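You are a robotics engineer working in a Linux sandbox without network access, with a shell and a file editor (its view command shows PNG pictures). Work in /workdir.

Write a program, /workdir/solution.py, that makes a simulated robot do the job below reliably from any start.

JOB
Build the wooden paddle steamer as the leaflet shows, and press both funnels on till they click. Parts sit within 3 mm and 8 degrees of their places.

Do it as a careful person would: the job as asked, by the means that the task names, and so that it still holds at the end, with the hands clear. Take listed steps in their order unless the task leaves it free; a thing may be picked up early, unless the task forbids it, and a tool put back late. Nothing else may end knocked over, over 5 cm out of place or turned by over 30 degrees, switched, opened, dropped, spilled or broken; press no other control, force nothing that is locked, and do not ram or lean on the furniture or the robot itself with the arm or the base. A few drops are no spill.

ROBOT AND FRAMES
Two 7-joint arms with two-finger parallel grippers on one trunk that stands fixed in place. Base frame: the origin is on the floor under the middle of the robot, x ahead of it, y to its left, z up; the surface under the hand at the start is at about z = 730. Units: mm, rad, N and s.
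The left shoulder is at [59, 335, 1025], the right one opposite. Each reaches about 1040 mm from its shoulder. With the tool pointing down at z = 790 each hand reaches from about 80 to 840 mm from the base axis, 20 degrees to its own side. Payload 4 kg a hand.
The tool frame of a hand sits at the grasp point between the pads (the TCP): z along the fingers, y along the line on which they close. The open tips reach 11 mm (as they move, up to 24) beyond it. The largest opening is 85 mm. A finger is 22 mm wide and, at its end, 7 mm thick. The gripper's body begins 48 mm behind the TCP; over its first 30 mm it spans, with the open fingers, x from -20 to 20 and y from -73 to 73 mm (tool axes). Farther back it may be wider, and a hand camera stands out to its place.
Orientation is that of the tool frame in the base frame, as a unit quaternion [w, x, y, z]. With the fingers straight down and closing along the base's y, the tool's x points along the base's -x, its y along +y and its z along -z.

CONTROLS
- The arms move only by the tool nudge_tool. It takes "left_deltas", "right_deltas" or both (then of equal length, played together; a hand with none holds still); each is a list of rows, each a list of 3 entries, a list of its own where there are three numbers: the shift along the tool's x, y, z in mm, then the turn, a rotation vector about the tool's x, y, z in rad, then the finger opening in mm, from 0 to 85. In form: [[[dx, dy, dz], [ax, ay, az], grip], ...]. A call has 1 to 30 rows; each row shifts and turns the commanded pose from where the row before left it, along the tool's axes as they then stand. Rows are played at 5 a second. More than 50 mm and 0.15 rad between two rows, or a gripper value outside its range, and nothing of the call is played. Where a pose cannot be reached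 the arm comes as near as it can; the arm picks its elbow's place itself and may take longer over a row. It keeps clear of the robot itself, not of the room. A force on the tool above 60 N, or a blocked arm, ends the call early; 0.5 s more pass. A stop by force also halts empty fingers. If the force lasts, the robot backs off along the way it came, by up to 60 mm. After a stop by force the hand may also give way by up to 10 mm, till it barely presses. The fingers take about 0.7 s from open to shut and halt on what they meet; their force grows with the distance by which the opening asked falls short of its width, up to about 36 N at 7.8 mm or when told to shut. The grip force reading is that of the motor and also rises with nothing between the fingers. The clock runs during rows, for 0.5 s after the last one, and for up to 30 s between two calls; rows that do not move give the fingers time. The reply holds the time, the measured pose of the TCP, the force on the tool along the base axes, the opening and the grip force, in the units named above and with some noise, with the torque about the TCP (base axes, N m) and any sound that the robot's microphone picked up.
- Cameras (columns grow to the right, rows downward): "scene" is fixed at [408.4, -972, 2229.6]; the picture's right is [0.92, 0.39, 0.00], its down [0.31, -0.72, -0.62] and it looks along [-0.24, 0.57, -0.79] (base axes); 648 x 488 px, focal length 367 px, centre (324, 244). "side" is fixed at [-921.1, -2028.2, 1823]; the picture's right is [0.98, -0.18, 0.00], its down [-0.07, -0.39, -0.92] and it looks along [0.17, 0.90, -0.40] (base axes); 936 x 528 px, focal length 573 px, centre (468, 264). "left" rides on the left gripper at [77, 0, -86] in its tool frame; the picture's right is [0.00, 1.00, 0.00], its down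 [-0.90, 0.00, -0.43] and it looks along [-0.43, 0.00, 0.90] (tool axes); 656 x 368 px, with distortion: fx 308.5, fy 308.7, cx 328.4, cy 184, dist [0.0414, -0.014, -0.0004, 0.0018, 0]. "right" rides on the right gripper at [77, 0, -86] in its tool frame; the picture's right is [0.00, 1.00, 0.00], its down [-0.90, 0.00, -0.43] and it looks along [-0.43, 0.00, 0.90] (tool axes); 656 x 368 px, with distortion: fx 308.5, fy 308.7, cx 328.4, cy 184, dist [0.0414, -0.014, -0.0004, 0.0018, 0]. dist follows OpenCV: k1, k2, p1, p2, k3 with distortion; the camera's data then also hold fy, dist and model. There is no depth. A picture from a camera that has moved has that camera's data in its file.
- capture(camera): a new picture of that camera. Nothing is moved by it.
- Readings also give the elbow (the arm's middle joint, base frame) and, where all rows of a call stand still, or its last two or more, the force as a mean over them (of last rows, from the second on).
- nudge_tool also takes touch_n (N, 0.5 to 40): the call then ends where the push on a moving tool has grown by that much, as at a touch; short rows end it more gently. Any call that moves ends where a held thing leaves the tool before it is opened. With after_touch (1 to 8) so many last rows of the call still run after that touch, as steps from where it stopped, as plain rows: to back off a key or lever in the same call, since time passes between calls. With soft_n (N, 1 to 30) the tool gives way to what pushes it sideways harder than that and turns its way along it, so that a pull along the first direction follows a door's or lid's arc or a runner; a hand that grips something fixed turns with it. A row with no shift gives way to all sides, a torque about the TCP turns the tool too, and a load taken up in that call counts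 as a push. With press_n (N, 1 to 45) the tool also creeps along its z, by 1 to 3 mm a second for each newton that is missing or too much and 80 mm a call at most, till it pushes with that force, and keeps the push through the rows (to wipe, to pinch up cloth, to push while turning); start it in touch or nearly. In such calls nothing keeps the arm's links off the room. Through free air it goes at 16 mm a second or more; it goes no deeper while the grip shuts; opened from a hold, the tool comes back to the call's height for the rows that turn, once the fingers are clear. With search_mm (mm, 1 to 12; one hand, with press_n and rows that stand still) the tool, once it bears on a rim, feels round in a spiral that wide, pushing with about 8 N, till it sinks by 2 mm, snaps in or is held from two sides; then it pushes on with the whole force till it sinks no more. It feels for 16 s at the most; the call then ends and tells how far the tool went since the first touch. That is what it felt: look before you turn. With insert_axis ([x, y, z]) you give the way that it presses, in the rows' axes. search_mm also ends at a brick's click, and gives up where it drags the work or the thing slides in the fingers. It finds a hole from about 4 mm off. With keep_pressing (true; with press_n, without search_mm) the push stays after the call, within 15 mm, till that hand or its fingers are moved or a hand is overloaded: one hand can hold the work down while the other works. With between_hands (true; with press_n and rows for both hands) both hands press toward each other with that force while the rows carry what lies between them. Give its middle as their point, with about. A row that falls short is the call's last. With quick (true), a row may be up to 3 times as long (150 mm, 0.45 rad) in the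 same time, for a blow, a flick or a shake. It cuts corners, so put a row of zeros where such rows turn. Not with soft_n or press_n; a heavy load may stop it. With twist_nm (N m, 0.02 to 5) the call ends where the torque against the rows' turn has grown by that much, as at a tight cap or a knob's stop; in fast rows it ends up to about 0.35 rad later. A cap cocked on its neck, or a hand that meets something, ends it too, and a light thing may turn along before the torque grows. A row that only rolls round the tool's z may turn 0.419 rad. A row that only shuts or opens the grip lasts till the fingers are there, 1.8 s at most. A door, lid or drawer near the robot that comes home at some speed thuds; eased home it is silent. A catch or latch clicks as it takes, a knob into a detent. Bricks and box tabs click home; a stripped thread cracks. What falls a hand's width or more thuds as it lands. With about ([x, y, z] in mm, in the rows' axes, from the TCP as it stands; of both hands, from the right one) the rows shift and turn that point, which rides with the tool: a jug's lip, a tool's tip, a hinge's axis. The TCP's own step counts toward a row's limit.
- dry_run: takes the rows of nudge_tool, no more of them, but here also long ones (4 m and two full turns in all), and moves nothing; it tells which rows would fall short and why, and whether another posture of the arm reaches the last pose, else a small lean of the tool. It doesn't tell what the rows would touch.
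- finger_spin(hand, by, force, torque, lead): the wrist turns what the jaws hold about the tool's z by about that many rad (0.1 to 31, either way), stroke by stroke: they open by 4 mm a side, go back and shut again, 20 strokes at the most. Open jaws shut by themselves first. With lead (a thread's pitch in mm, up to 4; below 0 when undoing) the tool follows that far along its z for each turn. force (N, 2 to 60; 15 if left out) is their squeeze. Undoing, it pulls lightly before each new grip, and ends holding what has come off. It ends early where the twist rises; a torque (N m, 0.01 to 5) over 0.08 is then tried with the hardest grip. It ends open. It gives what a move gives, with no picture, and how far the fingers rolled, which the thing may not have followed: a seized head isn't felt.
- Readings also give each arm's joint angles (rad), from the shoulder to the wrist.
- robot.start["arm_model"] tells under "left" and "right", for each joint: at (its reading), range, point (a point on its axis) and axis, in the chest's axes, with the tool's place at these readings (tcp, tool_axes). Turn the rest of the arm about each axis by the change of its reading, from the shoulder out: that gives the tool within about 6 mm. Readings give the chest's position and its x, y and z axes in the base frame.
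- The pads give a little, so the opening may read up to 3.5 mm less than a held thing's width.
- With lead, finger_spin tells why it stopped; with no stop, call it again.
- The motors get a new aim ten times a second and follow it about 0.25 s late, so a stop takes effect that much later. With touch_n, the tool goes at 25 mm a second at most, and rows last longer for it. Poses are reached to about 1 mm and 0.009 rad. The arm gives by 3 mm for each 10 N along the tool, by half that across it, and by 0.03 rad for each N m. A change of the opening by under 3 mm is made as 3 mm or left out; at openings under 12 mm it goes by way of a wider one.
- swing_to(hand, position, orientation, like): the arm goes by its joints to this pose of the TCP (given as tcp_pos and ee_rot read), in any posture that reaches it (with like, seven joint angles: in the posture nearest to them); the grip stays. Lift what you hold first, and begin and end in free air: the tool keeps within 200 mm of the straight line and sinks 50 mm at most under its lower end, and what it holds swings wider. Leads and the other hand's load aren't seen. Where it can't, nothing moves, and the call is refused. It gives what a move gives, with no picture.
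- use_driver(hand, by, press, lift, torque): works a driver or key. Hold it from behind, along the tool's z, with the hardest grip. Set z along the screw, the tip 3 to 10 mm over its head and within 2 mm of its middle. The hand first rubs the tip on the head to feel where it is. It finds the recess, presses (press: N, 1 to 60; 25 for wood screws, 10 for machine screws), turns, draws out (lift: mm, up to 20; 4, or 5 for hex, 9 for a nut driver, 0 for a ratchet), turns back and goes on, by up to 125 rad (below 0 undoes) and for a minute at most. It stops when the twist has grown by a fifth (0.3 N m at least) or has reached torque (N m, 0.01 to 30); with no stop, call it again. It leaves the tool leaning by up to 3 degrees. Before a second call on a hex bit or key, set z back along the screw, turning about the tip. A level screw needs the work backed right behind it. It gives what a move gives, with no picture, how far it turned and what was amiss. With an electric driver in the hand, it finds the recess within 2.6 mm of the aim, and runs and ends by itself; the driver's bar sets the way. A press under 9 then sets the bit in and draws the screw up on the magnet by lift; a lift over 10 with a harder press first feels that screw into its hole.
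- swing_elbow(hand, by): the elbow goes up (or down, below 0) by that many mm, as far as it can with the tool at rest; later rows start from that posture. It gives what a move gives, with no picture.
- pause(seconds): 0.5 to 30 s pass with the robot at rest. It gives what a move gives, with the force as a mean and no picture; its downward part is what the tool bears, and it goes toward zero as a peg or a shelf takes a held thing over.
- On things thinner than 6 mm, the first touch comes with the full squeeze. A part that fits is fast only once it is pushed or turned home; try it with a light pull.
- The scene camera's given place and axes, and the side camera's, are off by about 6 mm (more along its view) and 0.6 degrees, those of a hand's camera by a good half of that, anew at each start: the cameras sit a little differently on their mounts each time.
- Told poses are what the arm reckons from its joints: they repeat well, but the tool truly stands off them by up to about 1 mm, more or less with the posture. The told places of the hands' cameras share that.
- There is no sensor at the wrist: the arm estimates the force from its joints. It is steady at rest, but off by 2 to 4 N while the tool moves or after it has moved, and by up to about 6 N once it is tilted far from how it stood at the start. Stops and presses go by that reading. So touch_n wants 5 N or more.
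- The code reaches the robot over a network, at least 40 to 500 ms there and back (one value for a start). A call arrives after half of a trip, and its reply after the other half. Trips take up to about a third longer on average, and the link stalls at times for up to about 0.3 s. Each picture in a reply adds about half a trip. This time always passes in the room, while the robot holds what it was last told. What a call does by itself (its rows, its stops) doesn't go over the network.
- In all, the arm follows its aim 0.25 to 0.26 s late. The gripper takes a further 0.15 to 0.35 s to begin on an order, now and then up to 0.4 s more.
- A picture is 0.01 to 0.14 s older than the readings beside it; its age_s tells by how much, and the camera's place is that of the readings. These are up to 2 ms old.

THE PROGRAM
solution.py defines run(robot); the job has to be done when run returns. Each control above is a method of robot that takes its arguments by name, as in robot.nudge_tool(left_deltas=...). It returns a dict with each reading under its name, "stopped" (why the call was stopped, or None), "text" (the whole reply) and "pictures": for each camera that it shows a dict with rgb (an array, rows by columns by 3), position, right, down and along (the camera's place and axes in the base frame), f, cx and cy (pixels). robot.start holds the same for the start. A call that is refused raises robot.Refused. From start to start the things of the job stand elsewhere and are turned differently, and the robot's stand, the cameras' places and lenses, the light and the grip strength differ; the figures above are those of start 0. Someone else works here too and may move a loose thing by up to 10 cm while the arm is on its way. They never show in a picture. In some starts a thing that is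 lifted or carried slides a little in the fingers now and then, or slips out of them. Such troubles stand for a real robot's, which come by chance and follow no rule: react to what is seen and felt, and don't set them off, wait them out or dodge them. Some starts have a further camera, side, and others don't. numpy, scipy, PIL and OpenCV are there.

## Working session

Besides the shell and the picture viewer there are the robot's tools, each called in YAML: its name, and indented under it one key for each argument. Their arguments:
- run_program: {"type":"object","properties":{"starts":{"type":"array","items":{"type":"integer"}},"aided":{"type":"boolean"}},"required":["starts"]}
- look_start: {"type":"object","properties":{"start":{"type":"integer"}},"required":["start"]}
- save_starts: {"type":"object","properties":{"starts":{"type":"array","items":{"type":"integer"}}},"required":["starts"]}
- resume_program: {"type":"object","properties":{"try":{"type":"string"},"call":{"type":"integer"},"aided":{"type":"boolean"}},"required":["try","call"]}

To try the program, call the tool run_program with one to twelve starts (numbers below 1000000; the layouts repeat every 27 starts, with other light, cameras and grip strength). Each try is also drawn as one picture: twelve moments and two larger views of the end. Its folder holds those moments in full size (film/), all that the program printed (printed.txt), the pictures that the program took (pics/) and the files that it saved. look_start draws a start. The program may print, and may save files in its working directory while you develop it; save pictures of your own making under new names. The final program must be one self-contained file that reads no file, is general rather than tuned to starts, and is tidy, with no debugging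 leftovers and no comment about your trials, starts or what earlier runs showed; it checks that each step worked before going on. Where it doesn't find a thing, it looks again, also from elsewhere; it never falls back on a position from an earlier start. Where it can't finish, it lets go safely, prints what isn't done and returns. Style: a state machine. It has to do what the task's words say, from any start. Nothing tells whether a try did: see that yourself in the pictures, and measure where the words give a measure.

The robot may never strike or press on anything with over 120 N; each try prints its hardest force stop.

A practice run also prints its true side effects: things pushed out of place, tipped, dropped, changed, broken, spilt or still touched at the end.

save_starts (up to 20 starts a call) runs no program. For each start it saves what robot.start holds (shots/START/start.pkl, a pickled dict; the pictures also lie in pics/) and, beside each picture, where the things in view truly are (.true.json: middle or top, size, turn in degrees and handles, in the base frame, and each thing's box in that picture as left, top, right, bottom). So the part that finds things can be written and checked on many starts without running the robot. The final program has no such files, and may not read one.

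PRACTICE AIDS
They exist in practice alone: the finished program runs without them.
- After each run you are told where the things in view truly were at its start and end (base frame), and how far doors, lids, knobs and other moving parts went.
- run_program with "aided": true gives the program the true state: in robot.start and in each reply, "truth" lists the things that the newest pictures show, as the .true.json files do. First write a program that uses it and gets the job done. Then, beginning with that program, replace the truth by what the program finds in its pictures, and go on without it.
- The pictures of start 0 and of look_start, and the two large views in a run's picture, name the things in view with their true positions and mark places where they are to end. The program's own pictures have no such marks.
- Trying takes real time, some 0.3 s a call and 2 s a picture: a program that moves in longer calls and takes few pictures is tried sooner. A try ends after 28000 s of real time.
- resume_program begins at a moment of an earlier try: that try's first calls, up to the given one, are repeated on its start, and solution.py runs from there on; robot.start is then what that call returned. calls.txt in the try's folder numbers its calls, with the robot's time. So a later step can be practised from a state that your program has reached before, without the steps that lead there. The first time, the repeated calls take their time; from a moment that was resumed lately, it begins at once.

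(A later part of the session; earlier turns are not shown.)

```bash
cd /workdir && cat src/e_arm.py src/e_scene.py
```

```text
# ---------------------------------------------------------------- one arm

class Trouble(Exception):
    """A step did not work out."""


class Arm:
    """An arm with its gripper and camera, moved by poses in the base frame."""

    def __init__(self, robot, name, side):
        self.robot, self.name, self.side = robot, name, side
        start = robot.start
        self.shoulder = start["chest position"] + start["arm_model"][name]["point"][1] @ np.array(start["chest axes"])
        self.read(start)
        self.opening = min(self.width, FULL_OPENING)
        self.told_mount = self.mount = inv(self.pose) @ camera_frame(start["pictures"][name])
        self.board_tint = np.array([-0.18, 0.19, 4.7])

    def read(self, reply):
        w, x, y, z = reply[self.name + "_ee_rot"]
        self.pose = frame(reply[self.name + "_tcp_pos"], Rotation.from_quat([x, y, z, w]).as_matrix())
        self.width = max(reply[self.name + "_grip_width"], 0.0)
        self.force = np.array(reply[self.name + "_wrist_force"])
        wound = bearing(self, self.pose) - self.side * reply[self.name + "_joint angles"][6]
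        self.spin = wound + wrapped(spin_and_lean(self.pose[:3, :3])[0] - wound)

    def look(self):
        return View(self.robot.capture(camera=self.name)["pictures"][self.name], self)

    def rows(self, poses, step, turn, slack=1.5):
        """Rows for a path, as few as keep within slack of it."""
        rows, here, skipped = [], self.pose, []
        for pose, following in zip(poses, list(poses[1:]) + [None]):
            skipped.append(pose[:3, 3] - here[:3, 3])
            if following is not None:
                distance, rotation = apart(here, following)
                off = np.linalg.norm(np.cross(skipped, unit(following[:3, 3] - here[:3, 3])), axis=1).max()
                if distance <= step and rotation <= turn and off <= slack:
                    continue
            distance, rotation = apart(here, pose)
            count = int(np.ceil(max(distance / step, rotation / turn, 1e-6)))
            spin = rotvec(here[:3, :3].T @ pose[:3, :3]) / count
            for i in range(count):
                shift = (here[:3, :3] @ rot(i * spin)).T @ skipped[-1] / count
                rows.append([shift.tolist(), spin.tolist(), float(self.opening)])
            here, skipped = pose, []
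        return rows

    def reaches(self, poses):
        """Whether a dry run finds all of a path in reach."""
        rows = self.rows(poses, 200, 0.7, slack=8)
        if len(rows) > 30:
            rows = self.rows(poses, 400, 1.2, slack=30)[:30]
        text = self.robot.dry_run(**{self.name + "_deltas": rows})["text"]
        if "fall short" in text: note("dry run:", text[:300])  #D
        return "fall short" not in text

    def play(self, rows, **options):
        """Play rows till they are done or something stops them; returns the last reply."""
        for first in range(0, len(rows), 30):
            reply = self.robot.nudge_tool(**{self.name + "_deltas": rows[first:first + 30]}, **options)
            self.read(reply)
            if reply["stopped"]:
                break
        return reply

    def move(self, *poses, step=45.0):
        reply = self.play(self.rows(poses, step, 0.145))
        if reply["stopped"]:
            raise Trouble(f"the {self.name} arm was {reply['stopped']}")

    def feel(self, *poses, step, force):
        """Move slowly; returns whether a touch ended the move."""
        return bool(self.play(self.rows(poses, step, 0.03), touch_n=force)["stopped"])

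    def stand(self, count=1, **options):
        return self.play([[[0, 0, 0], [0, 0, 0], float(self.opening)]] * count, **options)

    def open_to(self, opening):
        self.opening = float(np.clip(opening, 0, FULL_OPENING))
        self.stand()

    def push_down(self, force, count=4, **options):
        """Press straight down; returns whether something clicked."""
        reply = self.stand(count, press_n=force, insert_axis=(-self.pose[2, :3]).tolist(), **options)
        note("push", force, options, reply["stopped"], self.force, extra(reply))  #D
        return "click" in reply["text"].lower()

    def as_told(self, view, T):
        """A pose for the tool, found in the picture just taken, in terms of the arm's own readings."""
        return self.pose @ inv(view.tool) @ T


# ---------------------------------------------------------------- what stands where

SURE, DOUBTFUL = 0.42, 0.3
STANDING = (4, 4, 0.7, 0.004, 0.004, 0.08)


class Thing:
    def __init__(self, kind, pose):
        self.kind, self.pose = kind, pose
        self.seat = None

    @property
    def item(self):
        return self.kind.shape, self.pose

    @property
    def middle(self):
        return apply(self.pose, self.kind.shape.middle)


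class Scene:
    """The things on the table, as the pictures showed them."""

    def __init__(self):
        self.things = []
        self.board = self.hull = None

    def of(self, kind):
        return [thing for thing in self.things if thing.kind is kind]

    def loose(self, kind):
        return [thing for thing in self.of(kind) if thing.seat is None]

    def items(self, *without):
        return [thing.item for thing in self.things if thing not in without]

    def screens(self, thing=None):
        """What may hide this thing."""
        return self.items(thing, self.board)

    def add(self, kind, pose):
        self.things.append(Thing(kind, pose))
        return self.things[-1]

    def move_hull(self, pose):
        self.hull.pose = pose
        for thing in self.things:
            if thing.seat is not None:
                thing.pose = pose @ thing.seat

    def find_board(self, views):
        """The blue oblong on the table."""
        top = TABLE + BOARD_THICKNESS
        found = []
        for view in views:
            blue = ((likeness(view.tints, 0) > 0.6) & view.valid).astype(np.uint8)
            _, labels, stats, _ = cv2.connectedComponentsWithStats(cv2.morphologyEx(blue, cv2.MORPH_OPEN, np.ones((3, 3))))
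            if len(stats) > 1 and stats[1:, 4].max() > 0.02 * blue.size:
                v, u = np.nonzero(labels == 1 + stats[1:, 4].argmax())
                rays = np.c_[(np.c_[u, v] - view.centre) / view.focal, np.ones(len(u))] @ view.camera[:3, :3].T
                found.append((view.camera[:3, 3] + rays * (top - view.camera[2, 3]) / rays[:, 2:])[:, :2])
        if not found:
            return False
        middle, sides, turn = cv2.minAreaRect(np.vstack(found).astype(np.float32))
        note("board", np.round(middle), np.round(sides), round(turn))  #D
        if abs(np.sort(sides)[::-1] - np.ptp(BOARD.shape.corners, axis=0)[:2]).max() > 40:
            return False
        pose = planar(*middle, top, np.radians(turn + 90 * (sides[1] > sides[0])))
        self.board = self.add(BOARD, fit(BOARD.shape, pose, views, [], (15, 15, 0.5, 0.002, 0.002, 0.03), (8, 5, 3, 2))[0])
        return True

    def search(self, kind, views, area, count=1, on=(), attitudes=(np.eye(3),), least=SURE):
        """Look for more things of a kind within an area (pose, half length, half width). They may stand on
        the table, the board and the things named by on. Adds and returns what it finds."""
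        shape, (middle, *halves) = kind.shape, area
        step = max(4.0, shape.radius / 9) if kind.stuck == 0 else 3.0
        x, y = np.meshgrid(*(np.arange(-half, half + 0.1, step) for half in halves))
        spots = apply(middle, np.c_[x.ravel(), y.ravel(), np.zeros(x.size)])
        ground = Terrain([thing.item for thing in (self.board, *on)], middle[:3, 3], np.hypot(*halves) + 10, 3.0, (0,))
        spots[:, 2] -= ground.gaps(spots)[:, 0]
        taken = self.items(self.board, *on)
        turns = int(np.ceil(2 * np.pi * shape.radius / (1.3 * step)))
        spread = (step, step, 1.0, 0.004, 0.004, step / shape.radius)
        rated = []
        for view, R in product(views, attitudes):
            upright = R[2, 2] > 0.99
            fold = kind.fold if upright else 1
            yaws = np.linspace(0, 2 * np.pi / fold, -(-turns // fold), endpoint=False) if fold else [0]
            poses = guesses(view, shape, [rot(EZ * yaw) @ R for yaw in yaws], spots - upright * kind.stuck * EZ, step,
                            taken, count + 3)
            if poses and fold == 1 and upright and not kind.stuck:
                poses.append(twisted(poses[0], np.r_[0, 0, 0, np.pi * EZ], apply(poses[0], shape.middle)))
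            for pose in poses:
                reach = max(4, 1.2 * step * view.focal[0] / np.linalg.norm(apply(pose, shape.middle) - view.camera[:3, 3]))
                reaches = np.maximum(reach * np.array([1, 0.7, 0.4, 0.25, 0, 0]), 2)
                pose = fit(shape, pose, [view], self.screens(), spread, reaches)[0]
                score, share = agreement(shape, pose, view, self.screens())
                rated.append((score * min(1, share / 0.7), pose))
        found = []
        rated.sort(key=lambda entry: -entry[0])
        note("search", kind.name, np.array([s for s, _ in rated[:6]]))  #D
        for score, pose in rated:
            middle = apply(pose, shape.middle)
            if score > least and len(found) < count and all(np.linalg.norm(t.middle - middle) > 18 for t in found):
                found.append(self.add(kind, pose))
        return found

    def check(self, thing, views, spread=STANDING, reaches=(6, 4, 3, 2, 2)):
        """Fit a thing anew, near where it was. Returns how well the pictures agree and how much they show."""
        shape, screens = thing.kind.shape, self.screens(thing)
        pose = fit(shape, thing.pose, views, screens, spread, reaches)[0]
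        score, share = max((agreement(shape, pose, view, screens) for view in views), key=np.prod)
        if score > DOUBTFUL:
            thing.pose = pose
            if thing is self.hull:
                self.move_hull(pose)
        return score, share

    def aim_flag(self, thing, views):
        """Turn the flagstaff about its pole till its flag covers the most red."""
        red = list(COLOURS).index("red")
        P, normals, colours = thing.kind.shape.paint
        P, normals = P[colours == red], normals[colours == red]

        def redness(pose):
            total = 0
            for view in views:
                sight = apply(inv(pose), view.camera[:3, 3]) - P
                area = np.maximum((sight * normals).sum(1), 0) / np.linalg.norm(sight, axis=1) ** 3
                cells = view.cells(view.project(apply(pose, P)))
                total += area @ ((likeness(view.tints[cells], red) - 0.15) * view.in_sight(apply(pose, P), []))
            return total

        thing.pose = max((thing.pose @ frame(R=rot(EZ * a)) for a in np.radians(np.arange(0, 360, 4))), key=redness)
```

```bash
cd /workdir && cat src/f_job.py src/z_dev.py build.py sub.py dev.py rep.py calls.py pic.py
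```

```text
# ---------------------------------------------------------------- the job

PARTS = (SALOON, WHEELHOUSE, FUNNEL, PADDLE_BOX, CAPSTAN, LIFEBOAT, SUN_DECK, MAST, FLAGSTAFF)
NEEDED = {kind: sum(k is kind for step in STEPS for k, _ in step) for kind in PARTS}
TRAVEL_MARGIN = 12.0


def camera_pose(arm, eye, spin, tilt):
    """The tool's pose that puts its camera at eye, looking down, tilted toward its own side of the hand."""
    fingers_off = angle(arm.told_mount[:3, 2], EZ)
    R = attitude(spin, -(fingers_off + tilt) * rot(EZ * spin) @ EY)
    return within_reach(arm, frame(eye - R @ arm.told_mount[:3, 3], R))


class Job:
    """The states of the job; each returns the next one, or None at the end."""

    def __init__(self, robot):
        self.robot = robot
        self.arms = [Arm(robot, "right", -1), Arm(robot, "left", 1)]
        self.scene = Scene()
        self.steps = [[(kind, frame(seat)) for kind, seat in step] for step in STEPS]
        self.arm = self.part = self.plan = self.task = self.held = None

    # ---- moving about

    def path(self, arm, start, goal, opening, held=None, floor=140.0):
        """A route over all that is known, and at least floor over the table."""
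        body = hand_shape(round(opening)).surface[::2]
        if held is not None:
            body = np.vstack([body, apply(held, self.part.kind.shape.surface[::7])])
        things = self.scene.items(self.part if held is not None else None)
        terrain = Terrain(things, (start[:3, 3] + goal[:3, 3]) / 2, 700, 3.0, (TRAVEL_MARGIN,))
        far = np.linalg.norm(goal[:2, 3] - start[:2, 3]) > 60
        np.maximum(terrain.layers, TABLE + far * floor - TRAVEL_MARGIN, out=terrain.layers)
        return route(arm, start, goal, terrain, body, TRAVEL_MARGIN)

    def go(self, arm, goal, opening=None):
        """Travel with an empty hand."""
        self.make_way(arm)
        self.travel(arm, goal, opening)

    def make_way(self, arm):
        for other in self.arms:
            if other is not arm and apart(other.pose, self.rest(other))[0] > 30:
                self.travel(other, self.rest(other))

    def travel(self, arm, goal, opening=None):
        opening = arm.opening if opening is None else opening
        poses = self.path(arm, arm.pose, goal, max(opening, arm.opening))
        if not arm.reaches(poses):
            raise Trouble(f"the {arm.name} arm finds no way")
        if abs(opening - arm.opening) > 1:
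            rise = [pose for pose in poses if np.linalg.norm(pose[:2, 3] - arm.pose[:2, 3]) < 1]
            if rise:
                arm.move(*rise)
            poses, arm.opening = poses[len(rise):] or poses[-1:], opening
        arm.move(*poses)

    @staticmethod
    def rest(arm):
        return frame(arm.shoulder * (1, 1, 0) + (340, 170 * arm.side, TABLE + 290), attitude(0.3 * arm.side))

    def look_from(self, arm, eye, spin=0.0, tilt=0.0):
        self.go(arm, camera_pose(arm, np.asarray(eye, float), spin, tilt), FULL_OPENING)
        return arm.look()

    # ---- finding things

    def survey(self):
        """Find the board, the hull and the leaflet, calibrate both cameras on the hull, then find the parts."""
        scene, overviews, wide = self.scene, [], []
        for arm in self.arms:
            views = [self.look_from(arm, (590, 60 * arm.side, TABLE + 480), tilt=0.17)]
            wide += views
            for x, y in ((590, 350), (420, 100), (560, -150)):
                if scene.hull or self.find_fixtures(wide):
                    break
                wide.append(self.look_from(arm, (x, y * arm.side, TABLE + 480), tilt=0.1))
            if not scene.hull:
                raise Trouble("the hull was not found")
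            length = scene.board.pose[:3, 0] * np.sign(scene.board.pose[1, 0])
            ahead = np.arctan2(-length[0], length[1])
            views.append(self.look_from(arm, scene.board.middle + 255 * arm.side * length - 15 * np.cross(length, EZ) + 335 * EZ, ahead))
            overviews.append(views[-1])
            for turn in (1, -1):
                eye = scene.hull.middle + 70 * turn * length + 210 * EZ
                views.append(self.look_from(arm, eye, ahead + 1.2 * turn, -0.35))
            scene.move_hull(calibrate(arm, views, HULL.shape, scene.hull.pose))
            note(arm.name, "mount", arm.mount[:3, 3], np.degrees(rotvec(arm.mount[:3, :3] @ arm.told_mount[:3, :3].T)), "hull", show(scene.hull.pose), [np.round(agreement(HULL.shape, scene.hull.pose, v, []), 2) for v in views])  #D
        scene.board.pose = shifted(scene.board.pose, EZ * (scene.hull.pose[2, 3] - scene.board.pose[2, 3]))
        for thing in [scene.board] + scene.of(LEAFLET_STAND):
            scene.check(thing, wide + overviews, (8, 8, 0.1, 0.001, 0.001, 0.02))
        self.find_parts(overviews + wide, 0)
        return self.choose

    def find_fixtures(self, views):
        scene = self.scene
        if scene.board or scene.find_board(views):
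            for scene.hull in scene.search(HULL, views, (scene.board.pose, 260, 160)):
                scene.search(LEAFLET_STAND, views, (scene.board.pose, 300, 400), least=0.2)
        return bool(scene.hull)

    def missing(self):
        return [kind for kind in PARTS if len(self.scene.of(kind)) < NEEDED[kind]]

    def find_parts(self, views, beyond):
        """Look for all that is not known, on the board and up to some way beyond its edges."""
        scene = self.scene
        area = scene.board.pose, 380 + beyond, 162 + beyond
        for kind in self.missing():
            if not kind.stuck:
                scene.search(kind, views, area, NEEDED[kind] - len(scene.of(kind)))
        if not scene.of(HOLDER):
            scene.search(HOLDER, views, area)
        for kind, holder in product(self.missing(), scene.of(HOLDER)):
            if kind.stuck:
                scene.search(kind, views, (holder.pose, 42, 6), on=[holder], least=DOUBTFUL)
        for flagstaff in scene.loose(FLAGSTAFF):
            scene.aim_flag(flagstaff, views)
        for t in scene.things: note("   ", t.kind.name, show(t.pose))  #D

    # ---- one part

    def plans_for(self, part, seat):
        found = plans(self.arms, part, self.scene.hull.pose @ seat, self.scene.items(part),
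                      part.kind.depth + HOVER)
        return sorted(found, key=lambda plan: plan.price + 0.3 * (plan.arm is not self.arm))

    def choose(self):
        """Take the leaflet's next place, and the part and grip that suit it best."""
        while self.steps and not self.steps[0]:
            self.steps.pop(0)
        if not self.steps:
            return self.withdraw
        for task in self.steps[0]:
            kind, seat = task
            options = [(plan, part) for part in self.scene.loose(kind) for plan in self.plans_for(part, seat)[:4]]
            for plan, part in sorted(options, key=lambda option: option[0].price):
                self.task, self.part, self.plan, self.arm = task, part, plan, plan.arm
                note("==", kind.name, plan.arm.name, round(plan.price, 1), "w", plan.grip.width, "pitch", round(np.degrees(np.arcsin(plan.grip.tool[2, 0]))), plan.grip.tool[:3, 3], plan.opening, plan.release)  #D
                if self.feasible(plan):
                    return self.approach
        raise Trouble("no grip was found")

    def feasible(self, plan):
        arm, kind = plan.arm, self.part.kind
        self.make_way(arm)
        lifted, hover = shifted(plan.take, EZ * (LIFT_OFF + kind.stuck)), shifted(plan.put, EZ * (kind.depth + HOVER))
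        poses = self.path(arm, arm.pose, lifted, plan.opening) + [plan.take, lifted]
        return arm.reaches(poses + self.path(arm, lifted, hover, plan.grip.width, inv(plan.grip.tool), 75) + [plan.put])

    def over_part(self):
        """The hand just above the part, ready to go down round it."""
        plan = self.plan
        top = apply(self.part.pose, self.part.kind.shape.corners)[:, 2].max()
        tips = apply(plan.take, EZ * tip_reach(plan.opening))[2]
        return within_reach(self.arm, shifted(plan.take, EZ * max(45, top + 22 - tips)))

    def approach(self):
        """Go over the part and see it from close by."""
        arm, part, plan = self.arm, self.part, self.plan
        self.go(arm, self.over_part(), plan.opening)
        view = arm.look()
        before = part.pose
        score, share = self.scene.check(part, [view], reaches=(10, 7, 4, 3, 2, 2))
        note("close look", round(score, 2), round(share, 2), show(inv(before) @ part.pose))  #D
        if score < DOUBTFUL:
            raise Trouble("part not there")
        self.offset = arm.pose @ inv(view.tool)
        return self.grasp

    def grasp(self):
        arm, plan = self.arm, self.plan
        take = self.offset @ plan.take
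        height = arm.pose[2, 3] - take[2, 3]
        arm.move(*[within_reach(arm, shifted(take, EZ * height))])
        if arm.feel(*[within_reach(arm, shifted(take, EZ * z)) for z in np.linspace(height, 0, 8)], step=5, force=7):
            note("touch", show(inv(take) @ arm.pose), arm.force)  #D
            raise Trouble("touch")
        note("at take", show(inv(take) @ arm.pose))  #D
        arm.open_to(0)
        note("width", arm.width, arm.force)  #D
        if not -4 < arm.width - plan.grip.width < 2:
            raise Trouble("width")
        self.held = inv(arm.pose) @ self.offset @ self.part.pose @ plan.turn
        self.held = self.squared(self.held)
        return self.carry

    def squared(self, held):
        """A part's pose in the tool frame after the pads have centred and squared it."""
        planned = inv(self.plan.grip.tool)
        change = held @ inv(planned)
        centre = apply(planned, self.part.kind.shape.middle)
        shift = (apply(change, centre) - centre) * (1, 0, 1)
        return twisted(planned, np.r_[shift, rotvec(change[:3, :3]) * EY], centre)

    def carry(self):
        arm, kind = self.arm, self.part.kind
        arm.move(shifted(arm.pose, EZ * (LIFT_OFF + kind.stuck)), step=10)
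        hover = within_reach(arm, shifted(self.plan.goal @ inv(self.held), EZ * (kind.depth + 25)))
        arm.move(*self.path(arm, arm.pose, hover, self.plan.grip.width, self.held, 75))
        return self.align

    def see_held(self, view):
        """Measure how the part sits in the fingers."""
        shape = self.part.kind.shape
        pose = view.tool @ self.held
        spread = (1.5, 0.5, 1.0, 0.006, 0.03, 0.006)
        pose, cov = fit(shape, pose, [view], [], spread, (6, 4, 3, 2, 2), view.tool[:3, :3], apply(view.tool, 10 * EZ))
        held = inv(view.tool) @ pose
        note("held", np.round(agreement(shape, pose, view, []), 2), show(held @ inv(self.held)), "sd", np.sqrt(np.diag(cov))[:3])  #D
        self.held, self.part.pose = held, pose

    def align(self):
        """Bring the part square over its pins, by pictures that show both."""
        arm, scene, kind = self.arm, self.scene, self.part.kind
        for attempt in range(5):
            view = arm.look()
            self.see_held(view)
            before = scene.hull.pose
            score = scene.check(scene.hull, [view], (2, 2, 0.7, 0.002, 0.002, 0.008))
            note("hull", np.round(score, 2), show(inv(before) @ scene.hull.pose))  #D
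            goal = self.seat_for(self.part.pose)
            put = arm.as_told(view, goal @ inv(self.held))
            off = inv(goal) @ self.part.pose
            note("off", show(off))  #D
            miss = np.linalg.norm(off[:2, 3]) + np.linalg.norm(rotvec(off[:3, :3])) * 0.6 * kind.shape.radius
            if attempt and miss < 0.8 and off[2, 3] < kind.depth + HOVER + 3:
                break
            arm.move(shifted(put, EZ * (kind.depth + HOVER - 2)), step=15)
        self.put = put
        return self.insert

    def seat_for(self, pose):
        """The part's place on the hull, in that of its like turns which is nearest to this pose."""
        kind, seat = self.task
        goal = self.scene.hull.pose @ seat
        turn = yaw_of(inv(goal) @ pose)
        if kind.fold:
            turn = round(turn * kind.fold / (2 * np.pi)) * 2 * np.pi / kind.fold
        return goal @ frame(R=rot(EZ * turn))

    def insert(self):
        arm, kind = self.arm, self.part.kind
        height = arm.pose[2, 3] - self.put[2, 3]
        touched = arm.feel(shifted(self.put, EZ * (height - 2)), shifted(self.put, -4 * EZ), step=max(2, height / 24), force=12)
        left = arm.pose[2, 3] - self.put[2, 3]
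        note("insert", touched, "left", round(left, 1), arm.pose[:3, 3] - self.put[:3, 3], arm.force, extra(LAST))  #D
        if left > kind.depth - 3:
            arm.push_down(10, search_mm=3)
            left = arm.pose[2, 3] - self.put[2, 3]
            note("left", left, arm.pose[:3, 3] - self.put[:3, 3])  #D
        if kind is FUNNEL:
            for force in (15, 25, 35, 45):
                click = arm.push_down(force)
                note("left", arm.pose[:3, 3] - self.put[:3, 3])  #D
                if click:
                    break
        elif left > 1.5:
            arm.push_down(15)
            note("left", arm.pose[:3, 3] - self.put[:3, 3])  #D
        return self.release

    def release(self):
        arm = self.arm
        arm.open_to(self.plan.release)
        self.part.seat = inv(self.scene.hull.pose) @ self.seat_for(self.part.pose)
        self.scene.move_hull(self.scene.hull.pose)
        self.held = None
        arm.move(*[within_reach(arm, shifted(arm.pose, EZ * z)) for z in (10, 20, 40, 60)], step=20)
        return self.verify

    def verify(self):
        view = self.arm.look()
        self.scene.check(self.scene.hull, [view], (2, 2, 0.7, 0.002, 0.002, 0.008))
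        want = self.part.pose
        score = self.scene.check(self.part, [view], (2, 2, 3, 0.03, 0.03, 0.05))
        note("verify", np.round(score, 2), show(inv(want) @ self.part.pose))  #D
        self.part.pose = want
        self.steps[0] = [task for task in self.steps[0] if task is not self.task]
        return self.choose

    def withdraw(self):
        for arm in self.arms:
            self.travel(arm, self.rest(arm))


def run(robot):
    robot = recorded(robot)  #D
    job = Job(robot)
    state = job.survey
    while state:
        state = state()


import pickle, time, traceback
np.set_printoptions(suppress=True, linewidth=200, precision=2)
LAST = {}
CLOCK = [0, 0.0]
def note(*a):
    print(f"[{CLOCK[0]} {CLOCK[1]:.0f}s]", *[round(float(x), 2) if isinstance(x, (float, np.floating)) else x for x in a], flush=True)
def show(T):
    return "(%.1f %.1f %.1f|%.1f %.1f %.1f)" % (*T[:3, 3], *np.degrees(rotvec(T[:3, :3])))
def extra(reply):
    known = ("time_s", "left_", "right_", "chest", "truth")
    return [l[:260] for l in reply["text"].splitlines() if l.strip() and not l.startswith(known)]
class recorded:
    log = []
    def __init__(s, robot):
        s.robot, s.start, s.Refused = robot, robot.start, robot.Refused
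        s.keep("start", {}, robot.start)
    def keep(s, name, args, reply):
        r = dict(reply)
        r["pictures"] = {c: {k: v for k, v in p.items() if k != "rgb"} for c, p in (reply.get("pictures") or {}).items()}
        s.log.append((name, args, r))
    def __getattr__(s, name):
        def call(**args):
            reply = getattr(s.robot, name)(**args)
            CLOCK[0] += 1; CLOCK[1] = reply.get("time_s", CLOCK[1])
            LAST.clear(); LAST.update(reply)
            s.keep(name, args, reply)
            if name == "nudge_tool" and any(w in reply["text"].lower() for w in ("thud", "click", "reach", "left the", "crack")): note("!", extra(reply))
            return reply
        return call
_run = run
def run(robot):
    t = time.process_time()
    try:
        _run(robot)
    except Exception:
        print(traceback.format_exc()[-900:])
    finally:
        note("END cpu", round(time.process_time() - t))
        pickle.dump(recorded.log, open("rec.pkl", "wb"))
import glob,sys
final=len(sys.argv)>1
out=''
for f in sorted(glob.glob('/workdir/src/[a-z]_*.py')):
    if final and 'z_dev' in f: continue
    for l in open(f):
        if final and l.rstrip().endswith('#D'): continue
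        out+=l
open('/workdir/solution.py','w').write(out)
compile(out,'solution.py','exec');print(len(out.splitlines()),'lines')
def sub(f,a,b):
    s=open('/workdir/src/'+f).read();assert s.count(a)==1,(s.count(a),a);open('/workdir/src/'+f,'w').write(s.replace(a,b))
def between(f,a,b,new):
    s=open('/workdir/src/'+f).read();i=s.index(a);j=s.index(b,i) if b else len(s);open('/workdir/src/'+f,'w').write(s[:i]+new+s[j:])
import glob,pickle,json,sys,time
for _f in sorted(glob.glob('/workdir/src/[a-z]_*.py')): exec(compile(open(_f).read(),_f,'exec'))
from show import montage
np.set_printoptions(suppress=True,linewidth=170,precision=2)
MOUNT = frame((77, 0, -86), rot(-EY * 0.445) @ np.array([[0, -1, 0], [1, 0, 0], [0, 0, 1.0]]))
class FakeArm:
    def __init__(s,name): s.name=name;s.width=85;s.told_mount=MOUNT.copy();s.mount=MOUNT.copy();s.board_tint=np.array([-.35,.28,4.6])
KINDS={'steamer hull':HULL,'saloon block':SALOON,'sun deck':SUN_DECK,'wheelhouse':WHEELHOUSE,'paddle box':PADDLE_BOX,'lifeboat':LIFEBOAT,'capstan':CAPSTAN,'mast':MAST,'flagstaff':FLAGSTAFF,'steamer funnel':FUNNEL,'mast holder':HOLDER,'steamer project board':BOARD}
def truth(n):
    out=[]
    for cam in('scene','side','left','right'):
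        try: L=json.load(open(f'/workdir/shots/{n}/pics/000_{cam}.true.json'))['things']
        except FileNotFoundError: continue
        for t in L:
            if t['name'] not in KINDS: continue
            k=KINDS[t['name']];c=np.array(t['centre']);a=np.radians(t['yaw'])
            T=planar(c[0],c[1],761 if k in(MAST,FLAGSTAFF) else 739,a)
            if k is FLAGSTAFF: T=T@frame((8.4,0,0))
            if not any(k is k2 and apart(T,T2)[0]<3 for k2,T2 in out): out.append((k,T))
    return out
def overlay(v,items,sc=2,others=None):
    im=cv2.resize(np.clip(v.rgb,0,255).astype(np.uint8),None,fx=sc,fy=sc,interpolation=cv2.INTER_CUBIC)
    for sh,T in items:
        k=v.edges(sh,T,[o for o in (items if others is None else others) if o[1] is not T])
        for q in v.project(apply(T,sh.points[k])): cv2.circle(im,tuple(np.round(((q+.5)*sc-.5)*8).astype(int)),7,(255,0,255),-1,cv2.LINE_AA,3)
    return im
def run_views(run):
    arms={h:FakeArm(h) for h in('left','right')};V=[]
    for p in pickle.load(open(f'/workdir/runs/{run}/mypics.pkl','rb')):
        a=arms[p['cam']];a.width=p.get('w',85);V.append(View(p,a))
    return V,arms
def shot_views(n):
    s=pickle.load(open(f'/workdir/shots/{n}/start.pkl','rb'))
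    return [View(s['pictures'][h],FakeArm(h)) for h in('left','right')],s
def fake_arms():
    A=[FakeArm('left'),FakeArm('right')]
    for a,g in zip(A,(1,-1)): a.shoulder=np.array([60,330*g,1025.])
    return A
def layout(n):
    H=[T for k,T in truth(n) if k is HULL][0];H0=[T for k,T in truth(0) if k is HULL][0]
    return [(k,H@inv(H0)@T) for k,T in truth(0)]+[(LEAFLET_STAND,H@frame((0,231.7,-9)))],H
"""usage: from rep import *; job=replay(run, upto)"""
from dev import *
class Stop(BaseException): pass
class Replay:
    replay=True
    class Refused(Exception): pass
    def __init__(s,run,upto=10**9):
        s.dir=glob.glob(f'/workdir/runs/{run:03d}_*')[0];s.log=pickle.load(open(s.dir+'/rec.pkl','rb'));s.i=0;s.upto=upto
        F=sorted(glob.glob(s.dir+'/pics/*.png'),key=lambda f:int(f.split('/')[-1].split('_')[0]));F=[f for f in F if not f.split('/')[-1].startswith('000')]
        s.files={}
        for i,(n,a,r) in enumerate(s.log):
            for c in r['pictures']: s.files[i,c]=s.dir+f'/pics/000_{c}.png' if i==0 else F.pop(0)
        s.start=s.get(0)
    def get(s,i):
        r=dict(s.log[i][2]);r['pictures']={c:dict(p,rgb=cv2.imread(s.files[i,c])[:,:,::-1].copy()) for c,p in r['pictures'].items()};return r
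    def __getattr__(s,name):
        def call(**a):
            if name=='dry_run' and (s.i+1>=len(s.log) or s.log[s.i+1][0]!='dry_run'): return {'text':'every row is in reach','stopped':None}
            s.i+=1
            while name!='dry_run' and s.i<len(s.log) and s.log[s.i][0]=='dry_run': s.i+=1
            if s.i>min(s.upto,len(s.log)-1): raise Stop()
            if s.log[s.i][0]!=name: print('DIVERGED at',s.i,name,s.log[s.i][0]);raise Stop()
            CLOCK[0]=s.i-1
            return s.get(s.i)
        return call
VIEWS={}
_look=Arm.look
def look(self):
    v=_look(self);VIEWS[CLOCK[0]]=v;return v
Arm.look=look
def replay(run,upto=10**9):
    job=Job(recorded(Replay(run,upto)));state=job.survey
    try:
        job.run() if hasattr(job,'run') else None
        while state: state=state()
    except Stop: pass
    except Trouble as e: print('Trouble',e)
    return job
if __name__=='__main__': replay(int(sys.argv[1]),int(sys.argv[2]) if len(sys.argv)>2 else 10**9)
import pickle,sys,glob,numpy as np
L=pickle.load(open(glob.glob(f'runs/{int(sys.argv[1]):03d}_*')[0]+'/rec.pkl','rb'))
for i in eval(sys.argv[2]):
    if i>=len(L): break
    n,a,r=L[i]
    if n!='nudge_tool': print(i,n,r['text'][:100] if n=='dry_run' else '');continue
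    h='left' if 'left_deltas' in a else 'right';rows=a[h+'_deltas']
    print(i,r['time_s'],h,len(rows),'rows g',rows[-1][2],{k:np.round(v,2) for k,v in a.items() if 'deltas' not in k},r[h+'_tcp_pos'],'F',r[h+'_wrist_force'],'M',r[h+'_moment'],'w',r[h+'_grip_width'],r[h+'_grasp_force'],(r['stopped'] or '')[:70],[k+':'+str(r[k]) for k in r if 'sound' in k or 'heard' in k], r[h+'_joint angles'] if len(sys.argv)>3 else '')
import sys,glob,cv2
from show import montage
d=glob.glob(f'runs/{int(sys.argv[1]):03d}_*')[0]
F=[f for f in sorted(glob.glob(d+'/pics/*.png')) if not f.split('/')[-1].startswith('000')]
sel=eval(sys.argv[2]) if len(sys.argv)>2 else None
if sel is not None: F=[f for f in F if int(f.split('/')[-1].split('_')[0]) in sel]
ims=[]
for f in F:
    im=cv2.imread(f)[:,:,::-1].copy();cv2.putText(im,f.split('/')[-1][:-4],(5,20),0,.7,(255,255,0),2);ims.append(im)
montage(ims,int(sys.argv[3]) if len(sys.argv)>3 else 3,float(sys.argv[4]) if len(sys.argv)>4 else .7)
```

View /workdir/start0/pics/000_left.png

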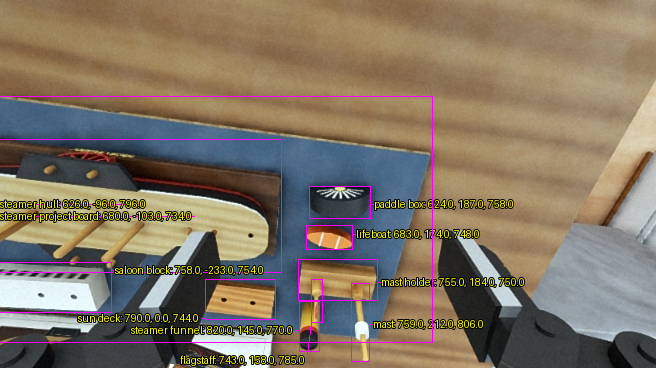

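```bash
cd /workdir && ls runs runs/011_start0 && cat runs/011_start0/printed.txt | cut -c1-260 | tail -70 && cat show.py
```

```text
runs:
002_start1
004_start0
005_start0
006_start0
007_start0
008_start0
009_start0
010_start0
011_start0

runs/011_start0:
calls.txt
film
film.png
pics
printed.txt
rec.pkl
solution.py
[7 16s] board [ 676. -101.] [758. 321.] 82
[7 16s] search hull [0.71 0.37 0.37 0.07 0.05]
[7 16s] search leaflet [0.66 0.   0.   0.   0.  ]
[16 32s] right mount [ 79.1    0.6  -83.78] [-0.1   0.07 -0.05] hull (625.9 -95.1 738.2|0.1 0.1 -97.8) [array([0.69, 0.94]), array([0.85, 0.65]), array([0.69, 0.72]), array([0.7 , 0.76])]
[30 50s] left mount [ 74.51  -1.19 -85.45] [-0.35 -0.24  0.12] hull (625.5 -95.7 738.9|-0.0 0.1 -97.9) [array([0.74, 0.89]), array([0.74, 0.67]), array([0.66, 0.71]), array([0.65, 0.75])]
[30 50s] search saloon block [0.91 0.67 0.54 0.51 0.47 0.43]
[30 50s] search wheelhouse [0.94 0.87 0.82 0.77 0.76 0.42]
[30 50s] search funnel [0.75 0.75 0.73 0.73 0.72 0.68]
[30 50s] search paddle box [0.72 0.71 0.7  0.69 0.66 0.55]
[30 50s] search capstan [0.99 0.62 0.6  0.21 0.21 0.1 ]
[30 50s] search lifeboat [0.77 0.7  0.7  0.25 0.24 0.22]
[30 50s] search sun deck [0.78 0.74 0.71 0.5  0.5  0.49]
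[30 50s] search mast holder [0.78 0.77 0.74 0.41 0.35 0.31]
[30 50s] search mast [0.69 0.59 0.58 0.17 0.11 0.1 ]
[30 50s] search flagstaff [0.61 0.45 0.42 0.41 0.34 0.32]
[30 50s]     board (680.3 -102.8 738.7|0.0 -0.1 82.2)
[30 50s]     hull (625.5 -95.7 738.9|-0.0 0.1 -97.9)
[30 50s]     leaflet (855.0 -126.5 730.5|-0.0 0.0 -97.9)
[30 50s]     saloon block (757.7 -232.9 739.2|0.0 -0.1 -95.1)
[30 50s]     wheelhouse (743.2 -379.0 738.2|-0.0 -0.1 4.4)
[30 50s]     funnel (820.6 145.4 739.2|0.0 0.0 0.4)
[30 50s]     funnel (668.1 -369.8 738.4|0.0 -0.0 -0.2)
[30 50s]     paddle box (624.6 187.2 738.8|-0.0 0.0 90.0)
[30 50s]     paddle box (543.0 -371.8 738.4|0.0 0.0 72.0)
[30 50s]     capstan (603.9 -365.1 738.4|-0.0 0.0 -1.0)
[30 50s]     lifeboat (683.4 174.5 739.3|0.0 -0.0 76.1)
[30 50s]     sun deck (790.6 -0.0 738.4|-0.0 -0.0 -99.9)
[30 50s]     mast holder (755.6 184.6 739.0|0.0 -0.0 82.2)
[30 50s]     mast (759.0 212.4 761.1|0.0 0.1 -0.1)
[30 50s]     flagstaff (751.3 156.5 760.9|0.0 0.0 -10.1)
[30 50s] == saloon block right 0.4 w 50 pitch 0 [ 0.    0.   22.56] 66 60
[37 84s] close look 0.91 1.0 (-0.3 0.3 -1.8|0.0 0.1 0.3)
[39 89s] at take (-0.4 -0.6 -0.2|-0.1 -0.1 -0.0)
[40 91s] width 49.9 [-0.3  0.   2.5]
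[43 95s] held [0.9  0.78] (-0.1 -0.1 0.1|0.0 -0.0 0.2) sd [0.09 0.23 0.21]
[43 95s] hull [0.51 0.05] (-0.5 -0.0 -1.1|-0.0 0.0 0.0)
[43 95s] off (0.4 -0.3 87.9|0.0 0.1 -0.0)
[45 96s] held [0.91 0.78] (-0.0 -0.0 0.0|0.0 0.0 0.0) sd [0.09 0.22 0.21]
[45 96s] hull [0.81 0.11] (0.2 0.2 0.0|0.0 0.0 0.0)
[45 96s] off (0.0 0.0 66.8|0.0 0.1 -0.1)
[46 98s] insert True left 58.6 [-0.21 -0.47 58.63] [-2.  -1.1  0.7] ["right joints allow a turn about the tool's z of: [4.538, -2.618]", "stopped in row 7 (right hand): the force on the tool changed by as much as was asked; the commanded pose now lies on the r
[47 100s] push 15 {} None [-3.  -1.8  1.7] ["right joints allow a turn about the tool's z of: [4.538, -2.618]"]
[47 100s] left [-0.21 -0.37 44.93]
[50 102s] verify [0.97 0.95] (0.4 -0.1 -0.2|0.1 -0.1 0.1)
[50 102s] == sun deck right 3.8 w 56 pitch 32 [ 6.15  0.   24.25] 72 66
[55 107s] close look 0.88 0.83 (1.0 -0.7 -1.4|0.0 -0.1 0.1)
[57 112s] at take (0.8 -0.0 0.8|0.1 0.1 -0.1)
[58 114s] width 55.9 [-0.4  1.   3. ]
[60 116s] ! ["right joints allow a turn about the tool's z of: [4.363, -1.92]", 'stopped in row 1 (right hand): the held thing left the tool; the commanded pose is now the measured one']
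Traceback (most recent call last):
  File "solution.py", line 1506, in run
    _run(robot)
    ~~~~^^^^^^^
  File "solution.py", line 1470, in run
    state = state()
  File "solution.py", line 1378, in carry
    arm.move(*self.path(arm, arm.pose, hover, self.plan.grip.width, self.held, 75))
    ~~~~~~~~^^^^^^^^^^^^^^^^^^^^^^^^^^^^^^^^^^^^^^^^^^^^^^^^^^^^^^^^^^^^^^^^^^^^^^^
  File "solution.py", line 1017, in move
    raise Trouble(f"the {self.name} arm was {reply['stopped']}")
<run_path>.Trouble: the right arm was stopped in row 1 (right hand): the held thing left the tool; the commanded pose is now the measured one

[60 116s] END cpu 32
import sys,pickle,numpy as np,cv2
def montage(ims,cols,scale=1,rot=False,out='v/a.png'):
    L=[]
    for i,im in enumerate(ims):
        if rot: im=im[::-1,::-1]
        im=cv2.resize(np.ascontiguousarray(im),None,fx=scale,fy=scale,interpolation=cv2.INTER_CUBIC)
        L.append(im)
    H=max(i.shape[0] for i in L);W=max(i.shape[1] for i in L)
    rows=(len(L)+cols-1)//cols
    M=np.zeros((rows*H,cols*W,3),np.uint8)
    for i,im in enumerate(L): M[i//cols*H:i//cols*H+im.shape[0],i%cols*W:i%cols*W+im.shape[1]]=im
    cv2.imwrite(out,M[:,:,::-1])
if __name__=='__main__':
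    P=pickle.load(open(sys.argv[1]+'/mypics.pkl','rb'))
    idx=eval(sys.argv[2]); 
    montage([P[i]['rgb'] for i in idx],int(sys.argv[3]),float(sys.argv[4]),len(sys.argv)>5 and sys.argv[5]=='r', sys.argv[6] if len(sys.argv)>6 else 'v/a.png')
```

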